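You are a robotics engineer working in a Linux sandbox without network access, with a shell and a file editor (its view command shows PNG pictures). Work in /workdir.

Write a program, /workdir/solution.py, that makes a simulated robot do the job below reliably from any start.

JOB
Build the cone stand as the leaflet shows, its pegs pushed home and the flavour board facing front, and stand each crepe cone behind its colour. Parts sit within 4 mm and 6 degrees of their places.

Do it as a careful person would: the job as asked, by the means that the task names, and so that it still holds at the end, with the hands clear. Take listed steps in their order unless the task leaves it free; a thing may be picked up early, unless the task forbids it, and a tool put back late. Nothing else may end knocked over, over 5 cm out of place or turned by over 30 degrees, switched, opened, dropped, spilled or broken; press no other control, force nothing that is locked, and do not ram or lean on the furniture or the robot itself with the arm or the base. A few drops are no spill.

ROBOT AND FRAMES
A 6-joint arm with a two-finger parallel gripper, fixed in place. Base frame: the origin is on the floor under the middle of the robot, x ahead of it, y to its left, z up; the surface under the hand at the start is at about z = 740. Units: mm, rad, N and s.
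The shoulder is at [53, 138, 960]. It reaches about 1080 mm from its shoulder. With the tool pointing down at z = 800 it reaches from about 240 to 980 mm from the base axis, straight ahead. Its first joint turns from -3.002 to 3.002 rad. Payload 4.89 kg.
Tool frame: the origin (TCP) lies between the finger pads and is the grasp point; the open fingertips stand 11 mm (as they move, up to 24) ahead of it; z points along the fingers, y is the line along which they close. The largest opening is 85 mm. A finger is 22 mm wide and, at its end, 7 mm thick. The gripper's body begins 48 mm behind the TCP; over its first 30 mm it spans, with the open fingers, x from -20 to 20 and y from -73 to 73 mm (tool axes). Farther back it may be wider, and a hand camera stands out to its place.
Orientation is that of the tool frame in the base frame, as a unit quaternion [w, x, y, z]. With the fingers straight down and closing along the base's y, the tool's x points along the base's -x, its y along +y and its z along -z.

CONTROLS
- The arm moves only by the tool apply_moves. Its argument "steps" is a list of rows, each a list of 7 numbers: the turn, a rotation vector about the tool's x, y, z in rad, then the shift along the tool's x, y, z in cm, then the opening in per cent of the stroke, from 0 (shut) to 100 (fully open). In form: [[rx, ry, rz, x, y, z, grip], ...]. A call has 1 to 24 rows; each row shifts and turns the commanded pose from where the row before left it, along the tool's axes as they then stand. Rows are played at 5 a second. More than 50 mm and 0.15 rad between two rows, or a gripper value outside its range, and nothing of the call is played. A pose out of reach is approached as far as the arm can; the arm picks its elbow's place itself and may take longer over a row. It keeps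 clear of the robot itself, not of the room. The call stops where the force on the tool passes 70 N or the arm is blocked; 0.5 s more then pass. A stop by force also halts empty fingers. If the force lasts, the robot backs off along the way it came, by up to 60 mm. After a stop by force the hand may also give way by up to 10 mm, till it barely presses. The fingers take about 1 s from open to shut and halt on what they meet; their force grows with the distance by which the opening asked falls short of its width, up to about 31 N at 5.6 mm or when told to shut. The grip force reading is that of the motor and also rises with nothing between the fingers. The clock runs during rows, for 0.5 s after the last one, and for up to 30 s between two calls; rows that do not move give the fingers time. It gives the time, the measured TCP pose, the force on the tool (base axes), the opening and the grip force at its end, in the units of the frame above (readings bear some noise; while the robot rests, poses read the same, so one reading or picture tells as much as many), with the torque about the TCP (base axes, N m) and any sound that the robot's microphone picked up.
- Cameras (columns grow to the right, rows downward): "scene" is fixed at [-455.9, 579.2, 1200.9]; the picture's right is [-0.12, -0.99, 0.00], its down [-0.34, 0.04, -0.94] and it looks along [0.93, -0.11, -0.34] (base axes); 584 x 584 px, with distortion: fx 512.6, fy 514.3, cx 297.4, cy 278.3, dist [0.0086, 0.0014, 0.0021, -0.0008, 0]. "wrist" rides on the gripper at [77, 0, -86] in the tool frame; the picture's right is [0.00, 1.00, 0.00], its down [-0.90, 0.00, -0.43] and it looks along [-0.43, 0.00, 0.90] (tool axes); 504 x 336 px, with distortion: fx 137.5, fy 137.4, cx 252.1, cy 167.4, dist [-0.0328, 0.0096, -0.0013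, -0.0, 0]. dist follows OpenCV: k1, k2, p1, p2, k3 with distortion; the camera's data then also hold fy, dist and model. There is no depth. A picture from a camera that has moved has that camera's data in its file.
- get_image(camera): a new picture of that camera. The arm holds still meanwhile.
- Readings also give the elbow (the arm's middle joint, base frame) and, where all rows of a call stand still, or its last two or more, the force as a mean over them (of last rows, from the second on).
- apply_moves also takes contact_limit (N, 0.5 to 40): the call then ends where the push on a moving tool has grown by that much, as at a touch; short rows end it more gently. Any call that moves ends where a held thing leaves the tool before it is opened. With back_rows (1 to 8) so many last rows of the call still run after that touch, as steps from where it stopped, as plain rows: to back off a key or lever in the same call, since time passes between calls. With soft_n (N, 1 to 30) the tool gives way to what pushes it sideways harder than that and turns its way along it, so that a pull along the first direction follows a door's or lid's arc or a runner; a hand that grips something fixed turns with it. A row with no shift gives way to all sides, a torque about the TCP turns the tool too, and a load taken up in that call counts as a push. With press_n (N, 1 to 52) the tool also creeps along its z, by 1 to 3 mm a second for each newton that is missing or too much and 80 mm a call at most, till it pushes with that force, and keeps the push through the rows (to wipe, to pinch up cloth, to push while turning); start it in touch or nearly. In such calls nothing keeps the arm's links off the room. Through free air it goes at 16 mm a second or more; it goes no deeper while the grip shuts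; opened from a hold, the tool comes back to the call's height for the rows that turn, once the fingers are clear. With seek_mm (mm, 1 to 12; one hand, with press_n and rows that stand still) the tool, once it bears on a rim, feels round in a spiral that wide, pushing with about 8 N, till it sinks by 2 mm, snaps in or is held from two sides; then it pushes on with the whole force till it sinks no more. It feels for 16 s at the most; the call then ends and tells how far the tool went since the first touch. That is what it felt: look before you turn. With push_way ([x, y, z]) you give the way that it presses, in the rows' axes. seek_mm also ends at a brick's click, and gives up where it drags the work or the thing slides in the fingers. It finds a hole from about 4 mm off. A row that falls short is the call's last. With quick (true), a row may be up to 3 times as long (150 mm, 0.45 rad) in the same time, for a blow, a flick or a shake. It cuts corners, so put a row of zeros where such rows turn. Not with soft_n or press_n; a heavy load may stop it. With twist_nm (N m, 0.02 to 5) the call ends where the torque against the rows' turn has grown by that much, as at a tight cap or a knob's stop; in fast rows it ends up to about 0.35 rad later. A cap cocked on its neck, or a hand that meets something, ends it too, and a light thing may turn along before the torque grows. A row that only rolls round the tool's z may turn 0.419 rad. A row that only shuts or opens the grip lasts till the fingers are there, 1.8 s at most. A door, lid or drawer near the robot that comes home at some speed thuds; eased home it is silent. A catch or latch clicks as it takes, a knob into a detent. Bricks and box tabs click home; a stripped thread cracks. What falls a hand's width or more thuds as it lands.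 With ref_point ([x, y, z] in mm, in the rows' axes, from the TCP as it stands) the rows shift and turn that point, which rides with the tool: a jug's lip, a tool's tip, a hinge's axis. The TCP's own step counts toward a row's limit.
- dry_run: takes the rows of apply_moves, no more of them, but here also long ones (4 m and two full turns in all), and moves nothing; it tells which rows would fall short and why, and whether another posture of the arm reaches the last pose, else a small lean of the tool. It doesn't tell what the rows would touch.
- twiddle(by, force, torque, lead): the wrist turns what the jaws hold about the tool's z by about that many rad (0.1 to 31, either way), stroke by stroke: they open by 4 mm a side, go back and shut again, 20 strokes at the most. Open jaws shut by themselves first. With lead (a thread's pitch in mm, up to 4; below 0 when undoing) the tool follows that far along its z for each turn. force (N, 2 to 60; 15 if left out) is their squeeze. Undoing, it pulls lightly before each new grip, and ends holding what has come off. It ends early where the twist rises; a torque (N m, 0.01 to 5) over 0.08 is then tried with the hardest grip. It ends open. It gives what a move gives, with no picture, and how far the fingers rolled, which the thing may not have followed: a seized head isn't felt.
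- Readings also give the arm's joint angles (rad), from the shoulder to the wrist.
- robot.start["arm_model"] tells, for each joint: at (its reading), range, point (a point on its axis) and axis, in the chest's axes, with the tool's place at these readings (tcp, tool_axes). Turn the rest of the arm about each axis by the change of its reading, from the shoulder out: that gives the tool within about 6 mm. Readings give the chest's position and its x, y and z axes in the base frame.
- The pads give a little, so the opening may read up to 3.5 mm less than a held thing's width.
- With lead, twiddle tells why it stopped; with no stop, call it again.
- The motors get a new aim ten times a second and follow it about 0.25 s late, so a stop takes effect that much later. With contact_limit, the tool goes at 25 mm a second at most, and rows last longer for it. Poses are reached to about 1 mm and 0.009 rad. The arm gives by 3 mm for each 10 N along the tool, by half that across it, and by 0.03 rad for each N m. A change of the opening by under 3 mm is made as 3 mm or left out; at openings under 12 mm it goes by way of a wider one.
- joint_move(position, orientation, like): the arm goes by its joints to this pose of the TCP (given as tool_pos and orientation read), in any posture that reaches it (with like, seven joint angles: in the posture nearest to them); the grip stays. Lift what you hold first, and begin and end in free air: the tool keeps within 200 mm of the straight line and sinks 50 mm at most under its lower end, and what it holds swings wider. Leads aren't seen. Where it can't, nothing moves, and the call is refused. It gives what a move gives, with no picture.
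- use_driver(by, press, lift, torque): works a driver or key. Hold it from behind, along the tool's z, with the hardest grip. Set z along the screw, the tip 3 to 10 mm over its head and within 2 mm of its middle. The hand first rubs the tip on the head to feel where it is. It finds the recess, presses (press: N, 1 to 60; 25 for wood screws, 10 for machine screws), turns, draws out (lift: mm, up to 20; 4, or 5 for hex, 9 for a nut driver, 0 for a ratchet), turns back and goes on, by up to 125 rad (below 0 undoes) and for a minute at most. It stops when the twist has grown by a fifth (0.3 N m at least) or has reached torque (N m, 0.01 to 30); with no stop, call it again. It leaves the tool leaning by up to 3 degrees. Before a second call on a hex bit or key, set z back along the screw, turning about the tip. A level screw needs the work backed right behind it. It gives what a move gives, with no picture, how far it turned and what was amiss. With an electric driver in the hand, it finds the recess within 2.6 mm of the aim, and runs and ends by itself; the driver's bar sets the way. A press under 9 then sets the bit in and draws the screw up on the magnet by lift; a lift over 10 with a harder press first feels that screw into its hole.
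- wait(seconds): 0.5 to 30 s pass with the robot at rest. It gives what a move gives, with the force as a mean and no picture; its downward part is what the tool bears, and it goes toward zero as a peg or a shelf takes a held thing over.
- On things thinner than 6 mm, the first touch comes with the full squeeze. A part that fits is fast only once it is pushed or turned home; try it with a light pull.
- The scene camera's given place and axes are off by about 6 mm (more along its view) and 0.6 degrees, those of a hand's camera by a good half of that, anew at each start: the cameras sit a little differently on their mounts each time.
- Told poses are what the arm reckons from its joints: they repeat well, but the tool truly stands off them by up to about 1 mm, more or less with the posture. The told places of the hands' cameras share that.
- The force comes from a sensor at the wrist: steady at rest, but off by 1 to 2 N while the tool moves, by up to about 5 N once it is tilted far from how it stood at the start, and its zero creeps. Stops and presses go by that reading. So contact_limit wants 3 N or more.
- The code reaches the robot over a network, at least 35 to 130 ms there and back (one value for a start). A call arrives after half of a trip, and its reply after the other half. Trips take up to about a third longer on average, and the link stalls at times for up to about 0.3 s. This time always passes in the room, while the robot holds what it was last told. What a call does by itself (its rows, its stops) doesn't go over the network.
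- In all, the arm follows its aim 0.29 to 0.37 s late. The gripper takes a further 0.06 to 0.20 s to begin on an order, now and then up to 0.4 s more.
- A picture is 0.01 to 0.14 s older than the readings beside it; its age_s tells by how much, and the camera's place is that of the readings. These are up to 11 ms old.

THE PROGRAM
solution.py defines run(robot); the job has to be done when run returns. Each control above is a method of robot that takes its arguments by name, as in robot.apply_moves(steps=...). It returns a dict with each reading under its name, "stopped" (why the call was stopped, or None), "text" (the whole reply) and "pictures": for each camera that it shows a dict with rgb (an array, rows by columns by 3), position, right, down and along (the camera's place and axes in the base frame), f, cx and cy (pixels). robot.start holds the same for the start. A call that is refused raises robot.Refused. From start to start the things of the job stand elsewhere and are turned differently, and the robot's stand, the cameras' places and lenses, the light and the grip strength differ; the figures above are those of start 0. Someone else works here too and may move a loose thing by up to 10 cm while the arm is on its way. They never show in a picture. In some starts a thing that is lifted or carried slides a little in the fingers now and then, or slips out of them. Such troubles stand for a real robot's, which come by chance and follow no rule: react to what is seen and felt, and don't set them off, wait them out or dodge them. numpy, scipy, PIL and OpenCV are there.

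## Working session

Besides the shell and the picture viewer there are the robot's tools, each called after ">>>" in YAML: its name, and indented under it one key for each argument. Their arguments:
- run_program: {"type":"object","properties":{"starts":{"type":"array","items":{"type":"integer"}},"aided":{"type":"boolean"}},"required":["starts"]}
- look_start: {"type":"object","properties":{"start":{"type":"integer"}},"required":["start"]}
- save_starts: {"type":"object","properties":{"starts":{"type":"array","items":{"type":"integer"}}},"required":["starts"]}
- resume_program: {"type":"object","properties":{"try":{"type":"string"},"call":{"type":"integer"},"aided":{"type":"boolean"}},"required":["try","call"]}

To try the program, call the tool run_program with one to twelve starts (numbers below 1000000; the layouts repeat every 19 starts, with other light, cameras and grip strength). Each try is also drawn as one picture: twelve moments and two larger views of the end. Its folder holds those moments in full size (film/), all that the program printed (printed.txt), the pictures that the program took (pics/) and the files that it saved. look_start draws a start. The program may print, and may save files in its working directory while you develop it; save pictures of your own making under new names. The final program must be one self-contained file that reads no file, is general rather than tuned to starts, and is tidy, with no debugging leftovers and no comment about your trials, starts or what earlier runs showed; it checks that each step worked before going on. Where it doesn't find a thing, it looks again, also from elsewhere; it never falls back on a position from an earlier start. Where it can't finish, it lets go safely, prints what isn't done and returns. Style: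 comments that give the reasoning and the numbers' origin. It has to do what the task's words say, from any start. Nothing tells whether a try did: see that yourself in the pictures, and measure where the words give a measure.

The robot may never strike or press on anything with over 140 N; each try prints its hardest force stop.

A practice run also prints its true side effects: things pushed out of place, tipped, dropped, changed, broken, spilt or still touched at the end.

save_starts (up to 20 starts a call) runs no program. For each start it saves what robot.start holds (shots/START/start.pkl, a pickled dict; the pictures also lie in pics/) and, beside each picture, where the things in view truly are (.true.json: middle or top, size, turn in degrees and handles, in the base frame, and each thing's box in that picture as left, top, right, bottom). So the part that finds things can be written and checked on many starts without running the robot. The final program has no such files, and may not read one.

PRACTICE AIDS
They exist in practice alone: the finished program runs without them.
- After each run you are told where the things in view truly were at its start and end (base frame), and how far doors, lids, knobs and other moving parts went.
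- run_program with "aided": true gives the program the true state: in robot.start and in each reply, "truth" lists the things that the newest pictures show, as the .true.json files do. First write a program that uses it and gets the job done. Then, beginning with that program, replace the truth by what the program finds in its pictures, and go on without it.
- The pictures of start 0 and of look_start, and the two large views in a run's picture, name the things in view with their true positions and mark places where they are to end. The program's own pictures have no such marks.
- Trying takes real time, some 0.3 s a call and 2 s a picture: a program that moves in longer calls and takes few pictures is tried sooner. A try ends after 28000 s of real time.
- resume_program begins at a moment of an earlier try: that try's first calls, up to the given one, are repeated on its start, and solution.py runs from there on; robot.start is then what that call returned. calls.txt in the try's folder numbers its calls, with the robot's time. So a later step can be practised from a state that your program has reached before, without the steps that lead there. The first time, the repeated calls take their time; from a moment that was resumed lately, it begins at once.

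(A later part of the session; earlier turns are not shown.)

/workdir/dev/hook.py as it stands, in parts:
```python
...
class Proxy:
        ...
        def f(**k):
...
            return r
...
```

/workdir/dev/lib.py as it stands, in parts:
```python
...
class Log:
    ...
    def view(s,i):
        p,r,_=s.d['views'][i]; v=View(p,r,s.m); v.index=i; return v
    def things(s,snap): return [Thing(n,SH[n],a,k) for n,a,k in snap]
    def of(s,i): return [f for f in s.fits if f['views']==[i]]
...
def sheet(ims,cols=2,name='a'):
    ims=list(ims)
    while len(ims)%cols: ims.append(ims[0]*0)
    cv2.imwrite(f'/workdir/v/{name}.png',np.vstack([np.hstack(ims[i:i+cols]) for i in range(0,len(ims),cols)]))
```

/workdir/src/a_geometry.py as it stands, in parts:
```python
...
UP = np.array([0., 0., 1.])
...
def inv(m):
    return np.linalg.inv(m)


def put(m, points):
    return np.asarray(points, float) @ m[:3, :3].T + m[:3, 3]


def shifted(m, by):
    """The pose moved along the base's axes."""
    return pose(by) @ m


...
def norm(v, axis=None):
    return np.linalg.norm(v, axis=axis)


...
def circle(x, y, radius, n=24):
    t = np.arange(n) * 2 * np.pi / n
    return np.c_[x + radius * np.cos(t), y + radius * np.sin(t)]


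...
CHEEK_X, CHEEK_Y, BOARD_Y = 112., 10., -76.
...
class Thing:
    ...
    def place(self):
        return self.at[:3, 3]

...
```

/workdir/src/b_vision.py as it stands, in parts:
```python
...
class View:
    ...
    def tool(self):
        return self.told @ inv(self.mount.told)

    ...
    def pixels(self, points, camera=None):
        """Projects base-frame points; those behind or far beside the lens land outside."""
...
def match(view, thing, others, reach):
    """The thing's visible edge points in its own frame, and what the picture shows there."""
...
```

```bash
def trace(*a):
    line = ' '.join(map(_f, a)); LOG['text'].append(line)
    if a[0].isupper(): EVENTS.append(line[:90])
class Proxy:
    def __init__(s, r): s.r = r; s.Refused = r.Refused; s.start = STATE['start'] if STATE else r.start
    def __getattr__(s, n):
        def f(**k):
            CALLS[0] += 1; r = getattr(s.r, n)(**k)
            for l in r['text'].split('\n'):
                if any(w in l for w in ('sound', 'click', 'thud')): trace('heard', l[:100])
            if r.get('stopped') and 'contact_limit' not in k: trace('stopped', r['stopped'][:100])
            return r
        return f
_look, _fit, _run = Arm.look, fit, run
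_SH = {'plinth': PLINTH, 'cheek': CHEEK, 'shelf': SHELF, 'peg': PEG, 'board': BOARD, 'cone': CONE, 'rack': RACK, 'holder': HOLDER, 'tray': TRAY, 'leaflet': LEAFLET}
def _snap(ts): return [(t.name, t.at.copy(), t.sunk) for t in ts if t is not None]
def _plain(r): return {k: x for k, x in r.items() if k not in ('truth', 'pictures')}
def _enc(x):
    if isinstance(x, Thing): return ('T', {k: v for k, v in x.__dict__.items() if k != 'shape'}, [k for k, v in _SH.items() if v is x.shape][0])
    if isinstance(x, list): return [_enc(y) for y in x]
    return None if isinstance(x, Grip) else x
def _dec(x):
    if isinstance(x, tuple) and x and isinstance(x[0], str) and x[0] == 'T':
        t = Thing(x[1]['name'], _SH[x[2] if len(x) > 2 else x[1]['name']], None); t.__dict__.update(x[1]); return t
    if isinstance(x, list): return [_dec(y) for y in x]
    return x
def checkpoint(job, tag):
    a = job.arm
    LOG['points'].append(dict(tag=tag, call=CALLS[0], view=len(LOG['views']), start=_plain(a.robot.start), mount=dict(a.mount.__dict__), aim=a.aim, opening=a.opening, reading=_plain(a.reading),
                              job={k: _enc(v) for k, v in job.__dict__.items() if k != 'arm'}))
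    trace('== point', len(LOG['points']) - 1, tag, 'call', CALLS[0], 't', a.reading['time_s'])
_survey, _do, _init, _search = Job.survey, Job.do, Job.__init__, Job.search
def __init__(self, robot):
    _init(self, robot); JOB.append(self)
    if STATE:
        a = self.arm; a.mount.__dict__.update(STATE['mount']); a.aim, a.opening, a.reading = STATE['aim'], STATE['opening'], STATE['reading']
        self.__dict__.update({k: _dec(v) for k, v in STATE['job'].items()}); CALLS[0] = STATE['call']
def survey(self, *a):
    if not STATE: _survey(self, *a)
def do(self, name, *a):
    checkpoint(self, name); return _do(self, name, *a)
def search(self, thing, place, *a):
    checkpoint(self, 'search ' + thing.name); LOG['points'][-1].update(place=place, index=self.loose.index(thing)); EVENTS.append('search ' + thing.name); return _search(self, thing, place, *a)
Job.__init__, Job.survey, Job.do, Job.search = __init__, survey, do, search
def look(self):
    r = self.robot.get_image(camera='wrist')
    v = View(r['pictures']['wrist'], self.reading, self.mount); v.index = len(LOG['views'])
    LOG['views'].append((r['pictures']['wrist'], _plain(self.reading), r.get('truth')))
    LOG['mount'] = self.mount
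    trace('#%d' % v.index)
    return v
Arm.look = look
def fit(group, views, others=(), leeway=ON_TABLE, reaches=COARSE, frame=None):
    a = _snap(group); q = _fit(group, views, others, leeway, reaches, frame)
    LOG['fits'].append(dict(views=[v.index for v in views], start=a, end=_snap(group), others=_snap(others), leeway=leeway, reaches=reaches, frame=frame, q=q))
    return q
def run(robot):
    t0 = time.process_time()
    try: _run(Proxy(robot))
    except Exception: trace('crash', traceback.format_exc()); print(traceback.format_exc()[-300:])
    finally:
        if JOB and JOB[0].plinth: checkpoint(JOB[0], 'end')
        if 'mount' in LOG: LOG['mount'] = dict(LOG['mount'].__dict__)
        pickle.dump(LOG, open('log.pkl', 'wb'))
        open('trace.txt', 'w').write(''.join(l + (' ' if l[0] == '#' else '\n') for l in LOG['text']))
        print('built', len(JOB[0].built), 'cpu %.0f' % (time.process_time() - t0), '|'.join(EVENTS)[:500])
E
sed -i 's/^import pickle, time, glob, sys/import pickle, time, glob, sys\ndef trace(*a): print(*a)/' dev/lib.py
cat > dev/p.sh <<'E'
#!/bin/sh
# p.sh RUN [from-point [to-point]]
f=$(ls -d /workdir/runs/$1*/ | head -1)trace.txt
awk -v a="${2:--1}" -v b="${3:-999}" 'BEGIN{p=-1} /== point/{match($0,/point [0-9]+/); p=substr($0,RSTART+6,RLENGTH-6)+0} p>=a&&p<=b' $f | cut -c1-200
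E
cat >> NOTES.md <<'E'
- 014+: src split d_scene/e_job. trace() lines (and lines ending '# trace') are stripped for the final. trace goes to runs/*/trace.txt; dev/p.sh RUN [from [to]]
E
./build.sh dev/hook.py
```

```text
1608 solution.py
```

>>> run_program:
  starts: [6,8]
  aided: true

```text
start 6: the program ran to its end; ended at 760 s after 451 calls; force stops 0; side effects: none; picture: runs/014_start6/film.png
truly, at the start (base frame, mm): stand plinth middle [468.0, 443.0, 753.0], turned -32.0 degrees; stand cheek middle [219.0, 607.0, 825.0], turned -42.0 degrees; stand cheek middle [261.0, 570.0, 825.0], turned -42.0 degrees; cone shelf middle [211.0, 420.0, 746.0], turned -43.0 degrees; locking peg middle [9.0, 591.0, 748.0], turned -36.0 degrees; locking peg middle [576.0, 170.0, 748.0], turned 114.0 degrees; red crepe cone middle [737.0, 280.0, 814.0], turned -45.0 degrees; yellow crepe cone middle [735.0, 174.0, 814.0], turned -45.0 degrees; brown crepe cone middle [631.0, 279.0, 814.0], turned -45.0 degrees; cone shelf middle [448.0, 188.0, 746.0], turned -49.0 degrees; locking peg middle [119.0, 605.0, 748.0], turned -139.0 degrees; locking peg middle [644.0, 102.0, 748.0], turned -70.0 degrees; red crepe cone middle [789.0, 227.0, 814.0], turned -45.0 degrees; yellow crepe cone middle [683.0, 227.0, 814.0], turned -45.0 degrees; brown crepe cone middle [685.0, 333.0, 814.0], turned -45.0 degrees; flavour board middle [244.0, 767.0, 773.0], turned 50.0 degrees
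truly, at the end (base frame, mm): stand plinth middle [468.0, 443.0, 753.0], turned -32.0 degrees; stand cheek middle [378.0, 511.0, 829.0], turned -32.0 degrees; stand cheek middle [569.0, 393.0, 829.0], turned -32.0 degrees; cone shelf middle [492.0, 484.0, 886.0], turned 148.0 degrees; locking peg middle [395.0, 544.0, 900.0], turned 148.0 degrees; locking peg middle [552.0, 359.0, 860.0], turned -32.0 degrees; red crepe cone middle [737.0, 280.0, 814.0], turned -45.0 degrees; yellow crepe cone middle [735.0, 174.0, 814.0], turned -45.0 degrees; brown crepe cone middle [631.0, 279.0, 814.0], turned -45.0 degrees; cone shelf middle [454.0, 420.0, 846.0], turned 148.0 degrees; locking peg middle [355.0, 482.0, 860.0], turned 148.0 degrees; locking peg middle [591.0, 423.0, 900.0], turned -32.0 degrees; red crepe cone middle [789.0, 227.0, 814.0], turned -45.0 degrees; yellow crepe cone middle [683.0, 227.0, 814.0], turned -45.0 degrees; brown crepe cone middle [685.0, 333.0, 814.0], turned -45.0 degrees; flavour board middle [421.0, 377.0, 792.0], turned -31.0 degrees
ng, place, *a)
                                                                                                                                                                  ~~~~~~~^^^^^^^^^^^^^^^^^^^^^^^^
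  File "solution.py", line 1058, in search
    raise SystemError("lost")
SystemError: lost

built 9 cpu 72 search cone|search cone

start 8: the program ran to its end; ended at 770 s after 475 calls; force stops 0; side effects: stand banana is still touched; picture: runs/014_start8/film.png
truly, at the start (base frame, mm): stand plinth middle [497.0, 416.0, 753.0], turned -51.0 degrees; stand cheek middle [291.0, 609.0, 825.0], turned -43.0 degrees; stand cheek middle [332.0, 571.0, 825.0], turned -43.0 degrees; cone shelf middle [240.0, 361.0, 746.0], turned -54.0 degrees; locking peg middle [96.0, 553.0, 748.0], turned 121.0 degrees; locking peg middle [631.0, -5.0, 748.0], turned -49.0 degrees; red crepe cone middle [700.0, 226.0, 814.0], turned -46.0 degrees; yellow crepe cone middle [697.0, 120.0, 814.0], turned -46.0 degrees; brown crepe cone middle [594.0, 226.0, 814.0], turned -46.0 degrees; cone shelf middle [482.0, 132.0, 746.0], turned -40.0 degrees; locking peg middle [123.0, 643.0, 748.0], turned 108.0 degrees; locking peg middle [691.0, 11.0, 748.0], turned -36.0 degrees; red crepe cone middle [752.0, 173.0, 814.0], turned -46.0 degrees; yellow crepe cone middle [646.0, 173.0, 814.0], turned -46.0 degrees; brown crepe cone middle [649.0, 279.0, 814.0], turned -46.0 degrees; flavour board middle [276.0, 710.0, 773.0], turned 47.0 degrees
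truly, at the end (base frame, mm): stand plinth middle [497.0, 416.0, 753.0], turned -51.0 degrees; stand cheek middle [435.0, 510.0, 829.0], turned -51.0 degrees; stand cheek middle [575.0, 335.0, 829.0], turned -51.0 degrees; cone shelf middle [477.0, 400.0, 846.0], turned 129.0 degrees; locking peg middle [404.0, 490.0, 860.0], turned 129.0 degrees; locking peg middle [549.0, 309.0, 860.0], turned -51.0 degrees; red crepe cone middle [700.0, 226.0, 814.0], turned -46.0 degrees; yellow crepe cone middle [697.0, 120.0, 814.0], turned -46.0 degrees; brown crepe cone middle [594.0, 226.0, 814.0], turned -46.0 degrees; cone shelf middle [535.0, 446.0, 886.0], turned 129.0 degrees; locking peg middle [462.0, 536.0, 900.0], turned 129.0 degrees; locking peg middle [607.0, 355.0, 900.0], turned -51.0 degrees; red crepe cone middle [752.0, 173.0, 814.0], turned -46.0 degrees; yellow crepe cone middle [537.0, 445.0, 922.0], turned -96.0 degrees; brown crepe cone middle [649.0, 279.0, 814.0], turned -46.0 degrees; flavour board middle [431.0, 370.0, 791.0], turned -51.0 degrees
Not done: the cone could not be put in its place
built 9 cpu 80 TROUBLE the cone did not go home|TROUBLE the cone did not go home|TROUBLE the cone did not go home|TROUBLE the cone did not go home|TROUBLE the cone did not go home|TROUBLE the cone did not go home
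```

```bash
cd /workdir; dev/p.sh 014_start8 -1 4 | grep -v '^discover'
```

```text
#0 #1 #2 #3 #4 #5 #6 #7 #8 #9 #10 calibration (0.65 0.97)
#11 #12 #13 #14 #15 #16 #17 discover shelf 0.48 0.72 [482.4 133.8 740.0]
#18 #19 #20 #21 #22 #23 #24 discover shelf 0.53 0.67 [482.2 134.0 740.0]
== point 0 cheek call 53 t 106.60
plan cheek 0.000 0
#25 spot cheek 0.87 [-1.7 -0.8 0.0]
#26 spot cheek 0.87 [-0.008 -0.484 0.000]
gripped 26.10 30.90 [-0.100 -0.200 0.100]
lifted 26.10 [-0.1 -0.5 -1.7]
#27 held 0.87 0 [-1.3 -0.2 0.4] [0.007 0.001 0.004] [-0.9 -0.2 0.0]
#28 held 0.86 0 [-0.169 -0.013 -0.018] [0.000 -0.002 0.004] [-1.1 -0.2 -0.0]
stand 0.99 [-0.3 0.6 0.0] 0.000
#29 held 0.81 0 [-0.140 -0.096 0.271] [0.000 0.005 -0.003] [-1.2 -0.3 0.3]
stand 1.00 [-0.6 -0.2 -0.3] 0.001
centred [0.459 -0.420 -0.117] [-0.001 0.002 0.002]
poke True -11.80 [0.3 -0.7 -0.6] [-0.070 -0.070 -0.030]
wall [-0.2 -1.8 18.2] [-1.6 -2.4 -0.5] [-0.220 0.170 0.010]
poke True -3.30 [-2.5 -2.6 -0.1] [-0.030 0.270 0.000]
poke False -10.50 [-2.9 -2.4 0.5] [-0.010 -0.230 0.010]
after [-0.7 1.0 -0.4] [-2.9 -2.4 0.5] [-0.260 0.210 0.020]
#30 stand 0.93 [0.9 -0.0 -0.2] 0.001
sits 0.87 [0.1 -0.1 -0.5] [-0.000 0.003 -0.001]
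== point 1 cheek call 81 t 152.40
plan cheek 0.000 0
#31 spot cheek 0.85 [-2.0 -1.2 0.0]
#32 spot cheek 0.83 [-0.468 0.116 0.000]
gripped 26.10 30.40 [0.300 0.000 0.200]
lifted 26.10 [0.3 0.2 -1.3]
#33 held 0.85 0 [-1.7 -0.2 0.3] [0.005 0.005 0.005] [-1.7 -0.2 0.5]
#34 held 0.86 0 [-0.5 -0.1 0.6] [0.003 0.002 0.001] [-2.2 -0.3 1.2]
stand 0.97 [-0.5 -1.9 -0.3] -0.002
#35 held 0.83 0 [-0.047 -0.046 0.084] [-0.000 0.000 0.001] [-2.2 -0.4 1.2]
stand 0.97 [0.170 0.022 0.045] -0.001
centred [-0.002 -0.228 -0.160] [0.002 -0.002 -0.004]
poke True -12.00 [0.3 -0.5 -1.2] [-0.090 -0.070 0.020]
wall [-0.0 -1.3 18.2] [-1.1 -2.1 -0.4] [-0.310 0.080 -0.020]
poke True -3.40 [-2.0 -2.3 0.4] [0.010 0.230 0.000]
poke False -10.10 [-2.2 -1.8 0.2] [0.280 0.090 0.040]
after [-0.0 0.9 -0.2] [-2.2 -1.8 0.2] [-0.020 0.400 0.020]
#36 stand 0.88 [-0.109 0.483 0.354] -0.002
sits 0.84 [-0.1 -0.2 -0.7] [-0.005 0.006 -0.003]
== point 2 shelf call 110 t 192.10
plan shelf 0.000 0.000
#37 spot shelf 0.89 [0.9 -0.2 0.0]
#38 spot shelf 0.90 [0.029 0.171 0.000]
gripped 56.20 30.00 [0.1 -0.5 -0.6]
lifted 56.20 [-0.2 0.0 -1.2]
#39 held 0.89 0 [-0.240 -0.378 0.274] [-0.000 -0.001 0.003] [0.179 -0.377 -0.207]
#40 held 0.85 0 [0.063 0.063 -0.044] [-0.000 -0.001 -0.001] [0.242 -0.314 -0.250]
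stand 0.81 [1.5 0.8 0.9] 0.001
#41 held 0.87 0 [0.025 -0.024 -0.107] [0.000 -0.002 0.000] [0.267 -0.338 -0.357]
stand 0.85 [0.093 -0.473 0.042] 0.001
centred [0.026 -0.391 0.216] [0.001 -0.001 0.004]
poke True -7.50 [0.2 0.3 -1.6] [-0.060 -0.020 0.010]
poke True -1.40 [-0.1 0.1 -1.1] [0.000 0.030 0.010]
poke True -6.30 [-0.4 -0.2 -1.1] [0.040 -0.090 -0.020]
poke False -23.10 [-0.1 0.5 0.7] [-0.120 0.030 0.000]
after [0.272 0.079 -0.435] [-0.1 0.5 0.7] [-0.090 -0.030 0.010]
#42 stand 0.85 [-0.8 0.8 -0.6] -0.002
sits 0.90 [0.052 0.061 0.193] [-0.011 0.000 -0.002]
== point 3 shelf call 142 t 243.10
plan shelf 0.000 0.000
#43 spot shelf 0.90 [0.7 0.4 0.0]
#44 spot shelf 0.90 [0.140 0.040 0.000]
gripped 56.20 30.30 [-0.6 -0.6 0.2]
lifted 56.20 [-0.1 -0.3 -1.3]
#45 held 0.87 0 [-0.311 -0.345 0.230] [0.000 -0.003 0.003] [-1.2 -0.3 0.5]
#46 held 0.83 0 [0.014 0.021 -0.048] [0.000 0.001 -0.001] [-1.2 -0.3 0.5]
stand 0.83 [-0.6 -0.1 -0.8] 0.001
#47 held 0.84 6 [-0.014 -0.041 0.311] [0.000 0.002 -0.000] [-1.2 -0.4 0.8]
stand 0.88 [-0.472 -0.182 -0.084] -0.000
centred [-0.9 -0.3 -0.1] [0.003 -0.002 -0.002]
poke True -7.90 [-0.9 -0.7 -0.8] [0.000 -0.110 0.090]
poke True -0.40 [0.0 -1.1 -1.4] [-0.030 0.160 0.020]
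poke True -5.90 [-0.7 -1.1 -1.1] [0.020 -0.060 0.030]
poke False -22.70 [-1.1 -0.9 -0.7] [-0.070 -0.080 0.070]
after [0.3 0.1 0.6] [-1.1 -0.9 -0.7] [0.000 -0.050 0.210]
#48 stand 0.85 [0.0 0.6 0.5] 0.000
sits 0.91 [-0.091 0.245 0.189] [-0.006 0.002 -0.000]
== point 4 peg call 174 t 295.90
plan peg 8.41 0
#49 spot peg 0.92 [1.7 -0.6 0.0]
#50 spot peg 0.92 [0.135 -0.380 0.000]
gripped 16.00 31.20 [-0.1 -0.7 0.1]
lifted 16.00 [0.500 -0.400 -0.100]
#51 held 0.85 0 [1.6 0.3 -2.6] [0.000 -0.023 0.000] [1.3 0.3 -2.0]
#52 held 0.85 5 [-1.1 -0.2 0.8] [0.000 -0.065 -0.000] [0.4 0.0 -1.1]
stand 0.87 [0.9 1.0 1.2] 0.001
#53 held 0.81 0 [1.7 0.1 -2.5] [-0.000 -0.006 0.000] [2.1 0.2 -3.6]
stand 0.81 [0.066 -0.417 -0.037] 0.000
#54 held 0.88 2 [-0.2 -0.0 -0.7] [0.000 -0.048 0.000] [2.1 0.1 -4.2]
stand 0.78 [0.052 0.230 -0.209] -0.001
poke False -9.70 [0.2 -0.3 0.9] [0.090 0.030 -0.030]
height 4.08
poke False 0.90 [1.4 -1.9 -0.2] [0.060 -0.040 -0.020]
pushed [15.3 -0.0 4.4] 15.29
#55 stand 0.82 [0.5 0.8 0.0] -0.003
pinch 15.29 41.00 0.000 [0.200 -0.100 -0.400] None
pinch 12.23 36.70 0.20 [0.000 0.500 0.000] None
pinch 9.17 33.90 0.20 [-0.400 0.300 0.300] None
pinch 6.11 31.20 0.20 [0.100 -0.500 0.200] None
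pinch 3.06 28.10 0.000 [0.300 -0.200 0.300] None
pinch 0.000 26.10 2.00 [-0.6 -1.8 -0.3] None
pinched 26.10 25.70 31.10 [1.0 -1.4 0.3] None
#56 stand 0.84 [-0.132 -0.265 -0.132] -0.001
sits 0.93 [1.5 -0.3 -1.1] [-0.006 0.000 0.010]
```

```bash
cd /workdir; dev/p.sh 014_start8 8 | head -75;  dev/p.sh 014_start6 8
```

```text
== point 8 board call 351 t 569.10
#80 #81 #82 #83 spot board 0.92 [-1.6 -1.2 0.0]
patches ([0.8 -0.1 -1.2] [0.5 -1.1 -0.8] [0.4 -0.2 -1.2])
order (red yellow brown)
plan board 49.07 0.000
#84 spot board 0.80 [1.1 0.1 0.0]
#85 spot board 0.87 [0.2 -0.6 0.0]
gripped 8.20 30.50 [0.4 -0.2 -0.6]
lifted 8.20 [0.0 -0.6 -0.6]
#86 held 0.91 0 [-1.7 -0.1 2.4] [0.000 -0.018 0.000] [-2.2 -0.1 1.7]
#87 held 0.96 0 [0.9 -0.1 1.4] [-0.000 0.005 -0.000] [-1.3 -0.1 3.0]
stand 0.81 [0.6 0.2 0.8] 0.001
#88 held 0.97 0 [0.2 0.0 0.8] [-0.000 0.003 0.000] [-1.2 -0.1 3.8]
stand 0.75 [0.349 -0.216 -0.100] -0.001
centred [0.4 -0.9 0.3] [-0.003 -0.002 -0.006]
poke True -9.50 [0.3 -0.1 -1.1] [-0.060 0.000 -0.020]
wall [-1.5 -0.8 20.2] [1.6 -0.8 1.6] [0.150 0.190 -0.030]
poke True -4.50 [0.8 -0.6 -0.4] [-0.020 -0.180 0.090]
in [-2.9 0.6 13.4] [0.8 -0.6 -0.4] [0.130 0.010 0.060]
#89 stand 0.82 [-0.069 -0.239 0.429] -0.002
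sits 0.86 [-3.6 0.1 0.1] [0.021 -0.013 -0.005]
== point 9 cone call 399 t 640.50
#90 #91 #92 #93 spot cone 0.71 [-0.217 -0.370 0.000]
spot cone 0.79 [0.1 -0.9 0.0]
spot cone 0.70 [0.166 0.487 0.000]
spot cone 0.71 [0.110 -0.226 0.000]
spot cone 0.66 [1.2 -1.7 0.0]
spot cone 0.71 [-0.5 2.0 0.0]
sleeves [0.5 -0.1 -0.7] [0.5 -0.1 -1.1] [0.4 -0.3 -0.6] [0.5 -0.4 -0.8] [0.6 0.0 -0.8] [0.7 -0.0 -0.9]
cone [649.3 280.6 745.0] brown
cone [594.8 227.2 745.0] brown
cone [698.1 121.3 745.0] yellow
cone [646.1 174.3 745.0] yellow
cone [753.1 172.4 745.0] red
cone [700.6 228.8 745.0] red
plan cone 0.000 0.000
#94 spot cone 0.69 [-0.9 0.5 0.0]
#95 spot cone 0.67 [-1.9 -0.4 0.0]
gripped 48.80 3.20 [0.4 -1.4 -0.1]
lifted 48.80 [0.3 -0.8 -1.3]
#96 held 0.82 1 [-0.8 -0.0 -2.4] [0.006 0.010 -0.000] [-1.1 -0.0 -2.5]
#97 held 0.80 0 [0.2 -0.1 -0.7] [-0.002 -0.002 0.001] [-0.9 -0.1 -3.3]
stand 0.88 [-1.6 0.7 -1.3] 0.004
#98 held 0.82 0 [0.165 0.028 -0.128] [0.002 -0.000 -0.001] [-0.8 -0.0 -3.4]
stand 0.84 [0.098 -0.130 0.016] -0.000
#99 held 0.72 0 [0.437 -0.112 -0.453] [-0.002 0.013 0.001] [-0.4 -0.1 -3.9]
poke False -12.60 [1.0 -0.6 -1.9] [-0.020 0.010 0.010]
after [-1.4 -0.5 13.1] [1.0 -0.6 -1.9] [0.100 0.140 0.050]
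TROUBLE the cone did not go home
#100 held 0.82 0 [0.174 0.089 -0.309] [0.006 0.001 -0.002] [-0.2 -0.0 -4.2]
stand 0.88 [0.053 0.215 -0.070] -0.000
#101 held 0.81 0 [0.156 -0.083 -0.241] [-0.002 -0.000 -0.000] [-0.0 -0.1 -4.4]
stand 0.82 [0.0 0.0 0.6] 0.000
#102 held 0.76 0 [-0.249 -0.031 0.204] [0.003 0.019 0.000] [-0.4 -0.1 -4.2]
poke False -12.00 [-0.3 -0.1 -1.2] [0.010 -0.110 0.020]
after [-0.9 -0.3 12.6] [-0.3 -0.1 -1.2] [0.050 -0.040 0.030]
TROUBLE the cone did not go home
#103 held 0.78 0 [-0.051 -0.008 0.021] [0.002 0.006 0.000] [-0.4 -0.1 -4.2]
stand 0.87 [-0.058 0.366 -0.039] 0.000
#104 held 0.79 0 [0.217 -0.061 -0.243] [0.000 -0.001 0.000] [-0.2 -0.2 -4.4]
stand 0.83 [0.427 -0.128 0.072] 0.000
#105 held 0.70 0 [0.399 -0.015 -0.418] [-0.004 0.016 -0.001] [0.1 -0.2 -4.8]
poke False -12.40 [-0.1 -0.8 -0.3] [0.010 -0.020 -0.010]
after [-1.0 0.2 13.3] [-0.1 -0.8 -0.3] [0.090 0.050 0.030]
TROUBLE the cone did not go home
#106 held 0.81 3 [0.290 -0.175 0.174] [0.003 -0.009 -0.003] [0.4 -0.4 -4.7]
stand 0.87 [-0.6 0.3 -0.0] 0.001
#107 held 0.81 0 [-0.336 0.171 -0.243] [0.002 0.010 -0.000] [0.1 -0.2 -4.9]
stand 0.82 [0.076 -0.048 0.336] 0.000
#108 held 0.74 0 [0.9 -0.0 -0.8] [-0.018 0.028 0.002] [0.8 -0.3 -5.7]
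poke False -12.40 [-0.400 -0.500 0.400] [-0.070 -0.030 0.000]
after [-2.4 1.0 13.5] [-0.400 -0.500 0.400] [0.050 0.010 0.020]
TROUBLE the cone did not go home
#109 held 0.82 0 [-0.8 0.1 0.7] [0.017 -0.009 -0.004] [0.1 -0.2 -5.0]
stand 0.84 [0.038 0.113 -0.122] -0.001
== point 8 board call 328 t 559.70
#70 #71 #72 #73 spot board 0.94 [0.7 1.7 0.0]
patches ([0.8 -0.1 -1.1] [0.5 -0.9 -0.8] [0.4 -0.2 -1.0])
order (red yellow brown)
plan board 49.07 0.000
#74 spot board 0.99 [0.0 0.6 0.0]
#75 spot board 0.87 [-0.369 0.002 0.000]
gripped 7.90 36.50 [-0.3 -0.6 0.2]
lifted 7.90 [-0.100 -0.500 -0.300]
#76 held 0.90 0 [-1.3 1.2 2.5] [-0.000 -0.002 0.001] [-0.9 1.2 2.4]
#77 held 0.95 0 [0.1 -0.2 1.3] [0.001 0.013 -0.000] [-0.7 1.0 3.7]
stand 0.79 [-0.1 0.9 -0.5] 0.001
#78 held 0.97 0 [-0.3 -0.0 1.5] [-0.001 0.002 0.000] [-1.0 1.0 5.2]
stand 0.68 [-0.084 0.122 0.006] -0.001
#79 held 0.97 0 [-0.1 -0.0 0.6] [0.000 0.007 0.000] [-1.1 1.0 5.8]
stand 0.72 [0.260 -0.270 0.181] 0.000
centred [0.028 -0.162 -0.209] [-0.003 -0.003 -0.002]
poke True -8.70 [-0.6 -1.0 -0.1] [0.080 -0.030 0.000]
wall [-0.3 -0.2 21.3] [2.7 -1.9 1.3] [0.100 -0.060 0.000]
poke True -5.10 [0.2 -1.2 3.0] [0.170 0.240 0.040]
in [-3.8 0.4 13.6] [0.2 -1.2 3.0] [0.270 0.180 0.040]
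#80 stand 0.78 [-0.330 0.100 0.153] 0.003
sits 0.77 [-4.5 -1.4 -0.1] [0.027 -0.006 -0.005]
== point 9 cone call 374 t 630.40
#81 #82 #83 #84 spot cone 0.66 [-0.4 -1.3 0.0]
spot cone 0.44 [1.0 1.0 0.0]
spot cone 0.64 [1.4 0.3 0.0]
spot cone 0.67 [-0.6 -1.7 0.0]
spot cone 0.72 [0.8 -1.4 0.0]
spot cone 0.68 [1.9 2.2 0.0]
sleeves [0.484 -0.371 -0.464] [0.5 -0.1 -0.3] [0.5 -0.2 -1.1] [0.5 -0.4 -0.6] [0.6 -0.0 -0.7] [0.6 -0.0 -0.7]
cone [733.5 173.6 745.3] yellow
cone [683.7 332.4 745.3] red
cone [631.1 280.2 745.3] brown
cone [681.4 225.4 745.3] yellow
cone [787.9 227.4 745.3] brown
cone [737.3 282.9 745.3] red
plan cone 0.000 0.000
#85 spot cone 0.74 [-0.6 1.7 0.0]
#86 spot cone 0.47 [-0.6 0.5 0.0]
== point 10 search cone call 396 t 668.60
#87 #88 #89 #90 stand 0.76 [0.3 -1.7 -0.2] -0.000
spot cone 0.57 [1.3 -1.3 0.0]
plan cone 0.000 0.000
#91 spot cone 0.78 [-1.0 1.4 0.0]
#92 spot cone 0.51 [0.1 1.0 0.0]
== point 11 search cone call 418 t 704.10
#93 #94 #95 #96 stand 0.75 [-0.152 0.123 -0.403] 0.000
spot cone 0.54 [0.6 -0.5 0.0]
#97 #98 #99 #100 crash Traceback (most recent call last):
  File "solution.py", line 1601, in run
    try: _run(Proxy(robot))
         ~~~~^^^^^^^^^^^^^^
  File "solution.py", line 1528, in run
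    Job(robot).build()
    ~~~~~~~~~~~~~~~~^^
  File "solution.py", line 1523, in build
    self.do(name, seats)
    ~~~~~~~^^^^^^^^^^^^^
  File "solution.py", line 1583, in do
    checkpoint(self, name); return _do(self, name, *a)
                                   ~~~^^^^^^^^^^^^^^^^
  File "solution.py", line 1501, in do
    self.take(thing, seats)
    ~~~~~~~~~^^^^^^^^^^^^^^
  File "solution.py", line 1263, in take
    grip, clear = self.approach(thing, seats)
                  ~~~~~~~~~~~~~^^^^^^^^^^^^^^
  File "solution.py", line 1252, in approach
    self.search(thing, thing.middle)
    ~~~~~~~~~~~^^^^^^^^^^^^^^^^^^^^^
  File "solution.py", line 1585, in search
    checkpoint(self, 'search ' + thing.name); LOG['points'][-1].update(place=place, index=self.loose.index(thing)); EVENTS.append('search ' + thing.name); return _search(self, thing, place, *a)
                                                                                                                                                                  ~~~~~~~^^^^^^^^^^^^^^^^^^^^^^^^
  File "solution.py", line 1058, in search
    raise SystemError("lost")
SystemError: lost

== point 12 end call 451 t 760.00
```

```bash
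cd /workdir; ls runs/014_start8/film; python3 - <<'E'
exec(open('/workdir/dev/lib.py').read())
for run,ids in (('014_start8',(89,95,96,99,102)),('014_start6',(80,))):
  L=Log(run)
  for i in ids:
    v=L.view(i)
    for t in L.d['views'][i][2]:
        if ('board' in t['name'] and i in(89,80)) or ('crepe' in t['name'] and norm(np.array(t['centre'])-v.tool[:3,3])<85): print(i,{k:t[k] for k in t if k!='box'},v.tool[:3,3])
im=cv2.imread('/workdir/runs/014_start8/film.png'); print(im.shape); cv2.imwrite('/workdir/v/a.png',im[-im.shape[0]*45//100:])
E
```

```text
00_0s.png
01_24s.png
02_87s.png
03_115s.png
04_144s.png
05_182s.png
06_256s.png
07_318s.png
08_394s.png
09_488s.png
10_669s.png
11_770s.png
89 {'name': 'flavour board', 'centre': [431.0, 370.0, 791.0], 'size': [180.0, 8.0, 58.0], 'yaw': -51.0, 'tilt': 10, 'foot_top_z': [759.0, 824.0]} [371.31 353.32 889.68]
96 {'name': 'yellow crepe cone', 'centre': [647.0, 173.0, 894.0], 'size': [51.0, 51.0, 139.0], 'yaw': -46.0, 'tilt': 0, 'foot_top_z': [824.0, 964.0]} [643.16 174.94 948.05]
99 {'name': 'yellow crepe cone', 'centre': [536.0, 444.0, 898.0], 'size': [51.0, 51.0, 139.0], 'yaw': -97.0, 'tilt': 1, 'foot_top_z': [828.0, 968.0]} [533.2  448.36 952.39]
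102 {'name': 'yellow crepe cone', 'centre': [536.0, 444.0, 898.0], 'size': [51.0, 51.0, 139.0], 'yaw': -97.0, 'tilt': 0, 'foot_top_z': [828.0, 967.0]} [533.68 448.38 951.05]
80 {'name': 'flavour board', 'centre': [421.0, 377.0, 792.0], 'size': [180.0, 8.0, 58.0], 'yaw': -31.0, 'tilt': 12, 'foot_top_z': [759.0, 824.0]} [368.71 341.35 890.86]
(1000, 1280, 3)
```

View /workdir/v/a.png

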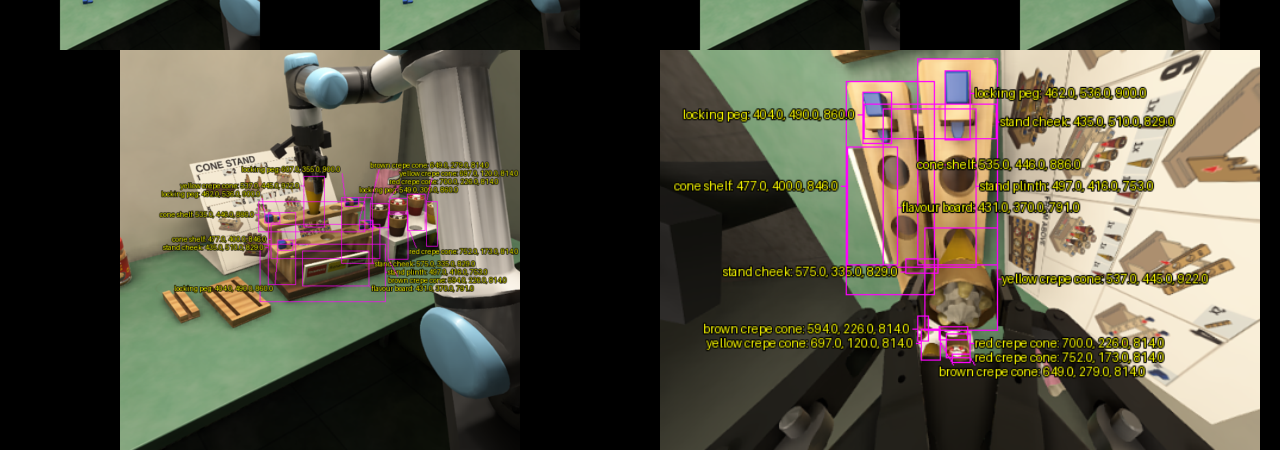

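```bash
cd /workdir; python3 - <<'E'
exec(open('/workdir/dev/lib.py').read())
L=Log('014_start8'); pl=L.d['points'][0]['job']['plinth'][1]['at']
ims=[]
def crop(v,c,F=7,w=70,h=45,gamma=.5,marks=()):
    im=cv2.resize((255*(v.rgb[...,::-1]/255)**gamma).astype(np.uint8),None,fx=F,fy=F,interpolation=cv2.INTER_CUBIC)
    for P,col in marks:
        for p in v.pixels(P): cv2.circle(im,tuple(np.round(p*F+(F-1)/2).astype(int)),2,col,-1)
    u=v.pixels(np.array([c]))[0].astype(int); x=np.clip(u[0]-w,0,504-2*w); y=np.clip(u[1]-h,0,336-2*h)
    return im[y*F:(y+2*h)*F,x*F:(x+2*w)*F]
for i in (41,88,89,98):
    v=L.view(i); print(i,put(inv(pl),v.eye))
    m=[(put(pl,[(x,BOARD_Y+y,26-d) for x in(-90.5,90.5) for y in(-4.5,4.5)]),c) for d,c in((0,(255,0,255)),(9,(0,255,255)),(18,(255,255,0)))]
    ims.append(crop(v,put(pl,[0,-76,40]),F=5,w=95,h=75,marks=m))
sheet(ims,2)
E
```

```text
41 [-78.13 -81.35 255.89]
88 [-101.73  -95.87  200.71]
89 [-103.31 -156.42  239.5 ]
98 [-78.92  47.83 373.49]
```

View /workdir/v/a.png

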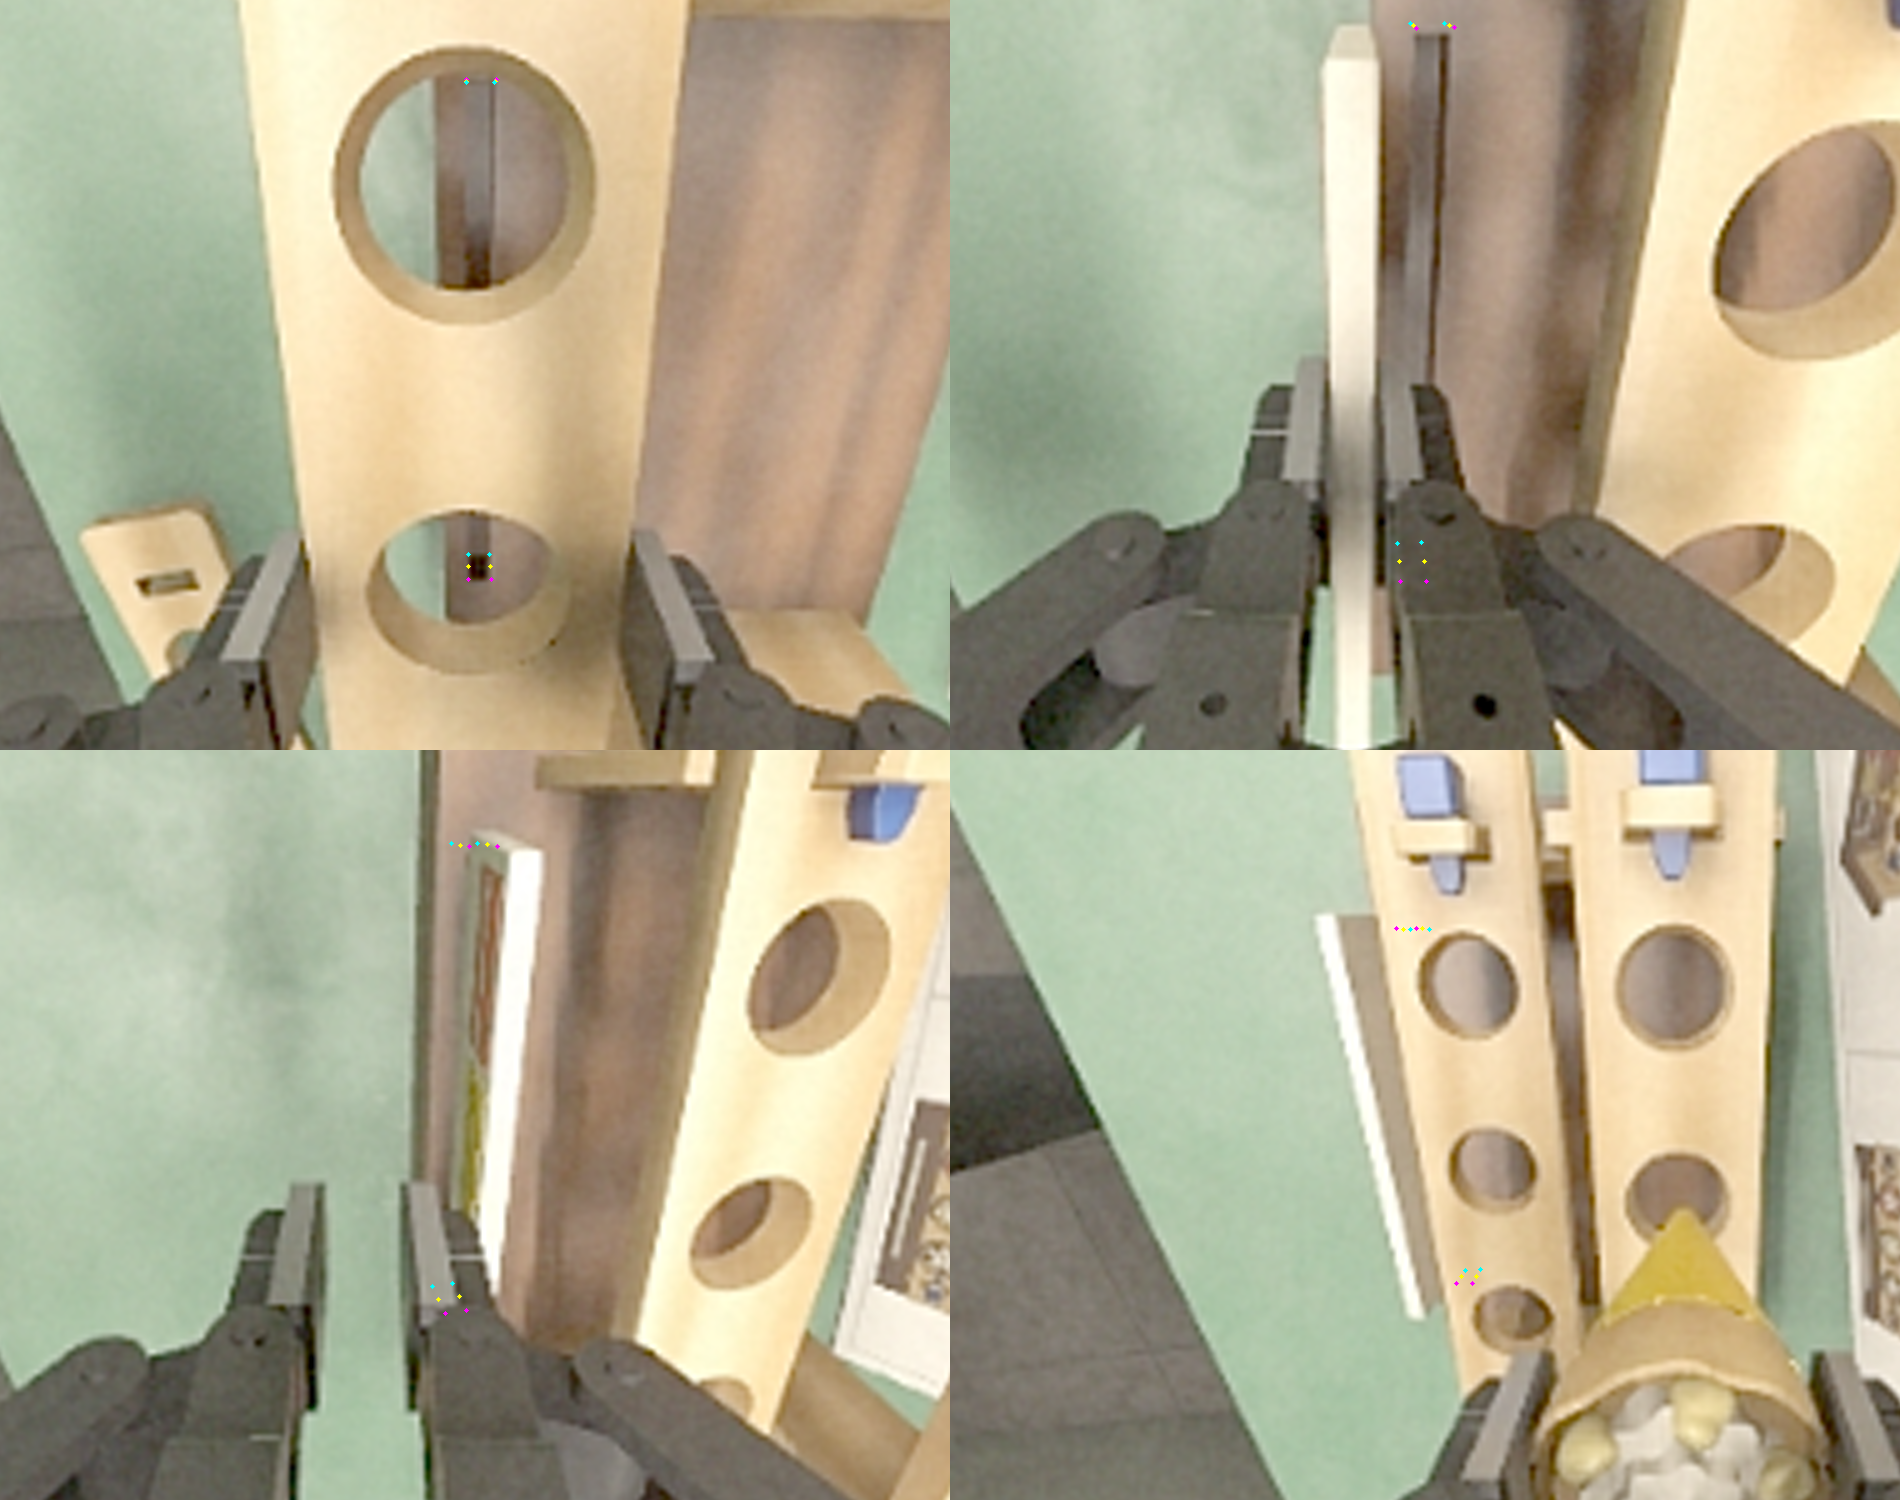

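```bash
cd /workdir; cat >> dev/lib.py <<'E'
def crop(v,c,F=7,w=70,h=45,gamma=.6,marks=()):
    im=cv2.resize((255*(v.rgb[...,::-1]/255)**gamma).astype(np.uint8),None,fx=F,fy=F,interpolation=cv2.INTER_CUBIC)
    for P,col in marks:
        for p in v.pixels(P): cv2.circle(im,tuple(np.round(p*F+(F-1)/2).astype(int)),1,col,-1)
    u=v.pixels(np.array([c]))[0].astype(int); x=np.clip(u[0]-w,0,504-2*w); y=np.clip(u[1]-h,0,336-2*h)
    return im[y*F:(y+2*h)*F,x*F:(x+2*w)*F]
def dots(v,t,others=()):
    m=match(v,t,others,1.5); return [(put(t.at,m[0]),(255,0,255))] if m else []
E
python3 - <<'E'
exec(open('/workdir/dev/lib.py').read())
ims=[]
L=Log('014_start8')
for i in (95,96,98):
    v=L.view(i); T=min(L.d['views'][i][2],key=lambda t:norm(np.array(t['centre'])-v.tool[:3,3])); f=max([x for x in L.of(i) if x['end'][0][0]=='cone'],key=lambda x:x['q'])
    t=L.things(f['end'])[0]; t.at=shifted(t.at,(T['centre'][2]-69.5-t.place[2])*UP); ims.append(crop(v,t.middle+15*UP,F=6,w=50,h=55,marks=dots(v,t)))
L=Log('014_start6')
for i in (86,92,93):
    v=L.view(i); f=[x for x in L.fits if i in x['views'] and x['end'][0][0]=='cone'][0]; t=L.things(f['end'])[0]
    ims.append(crop(v,t.middle+15*UP,F=6,w=50,h=55,marks=dots(v,t,L.things(f['others']))))
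sheet(ims,3)
E
```

```text
(no output)
```

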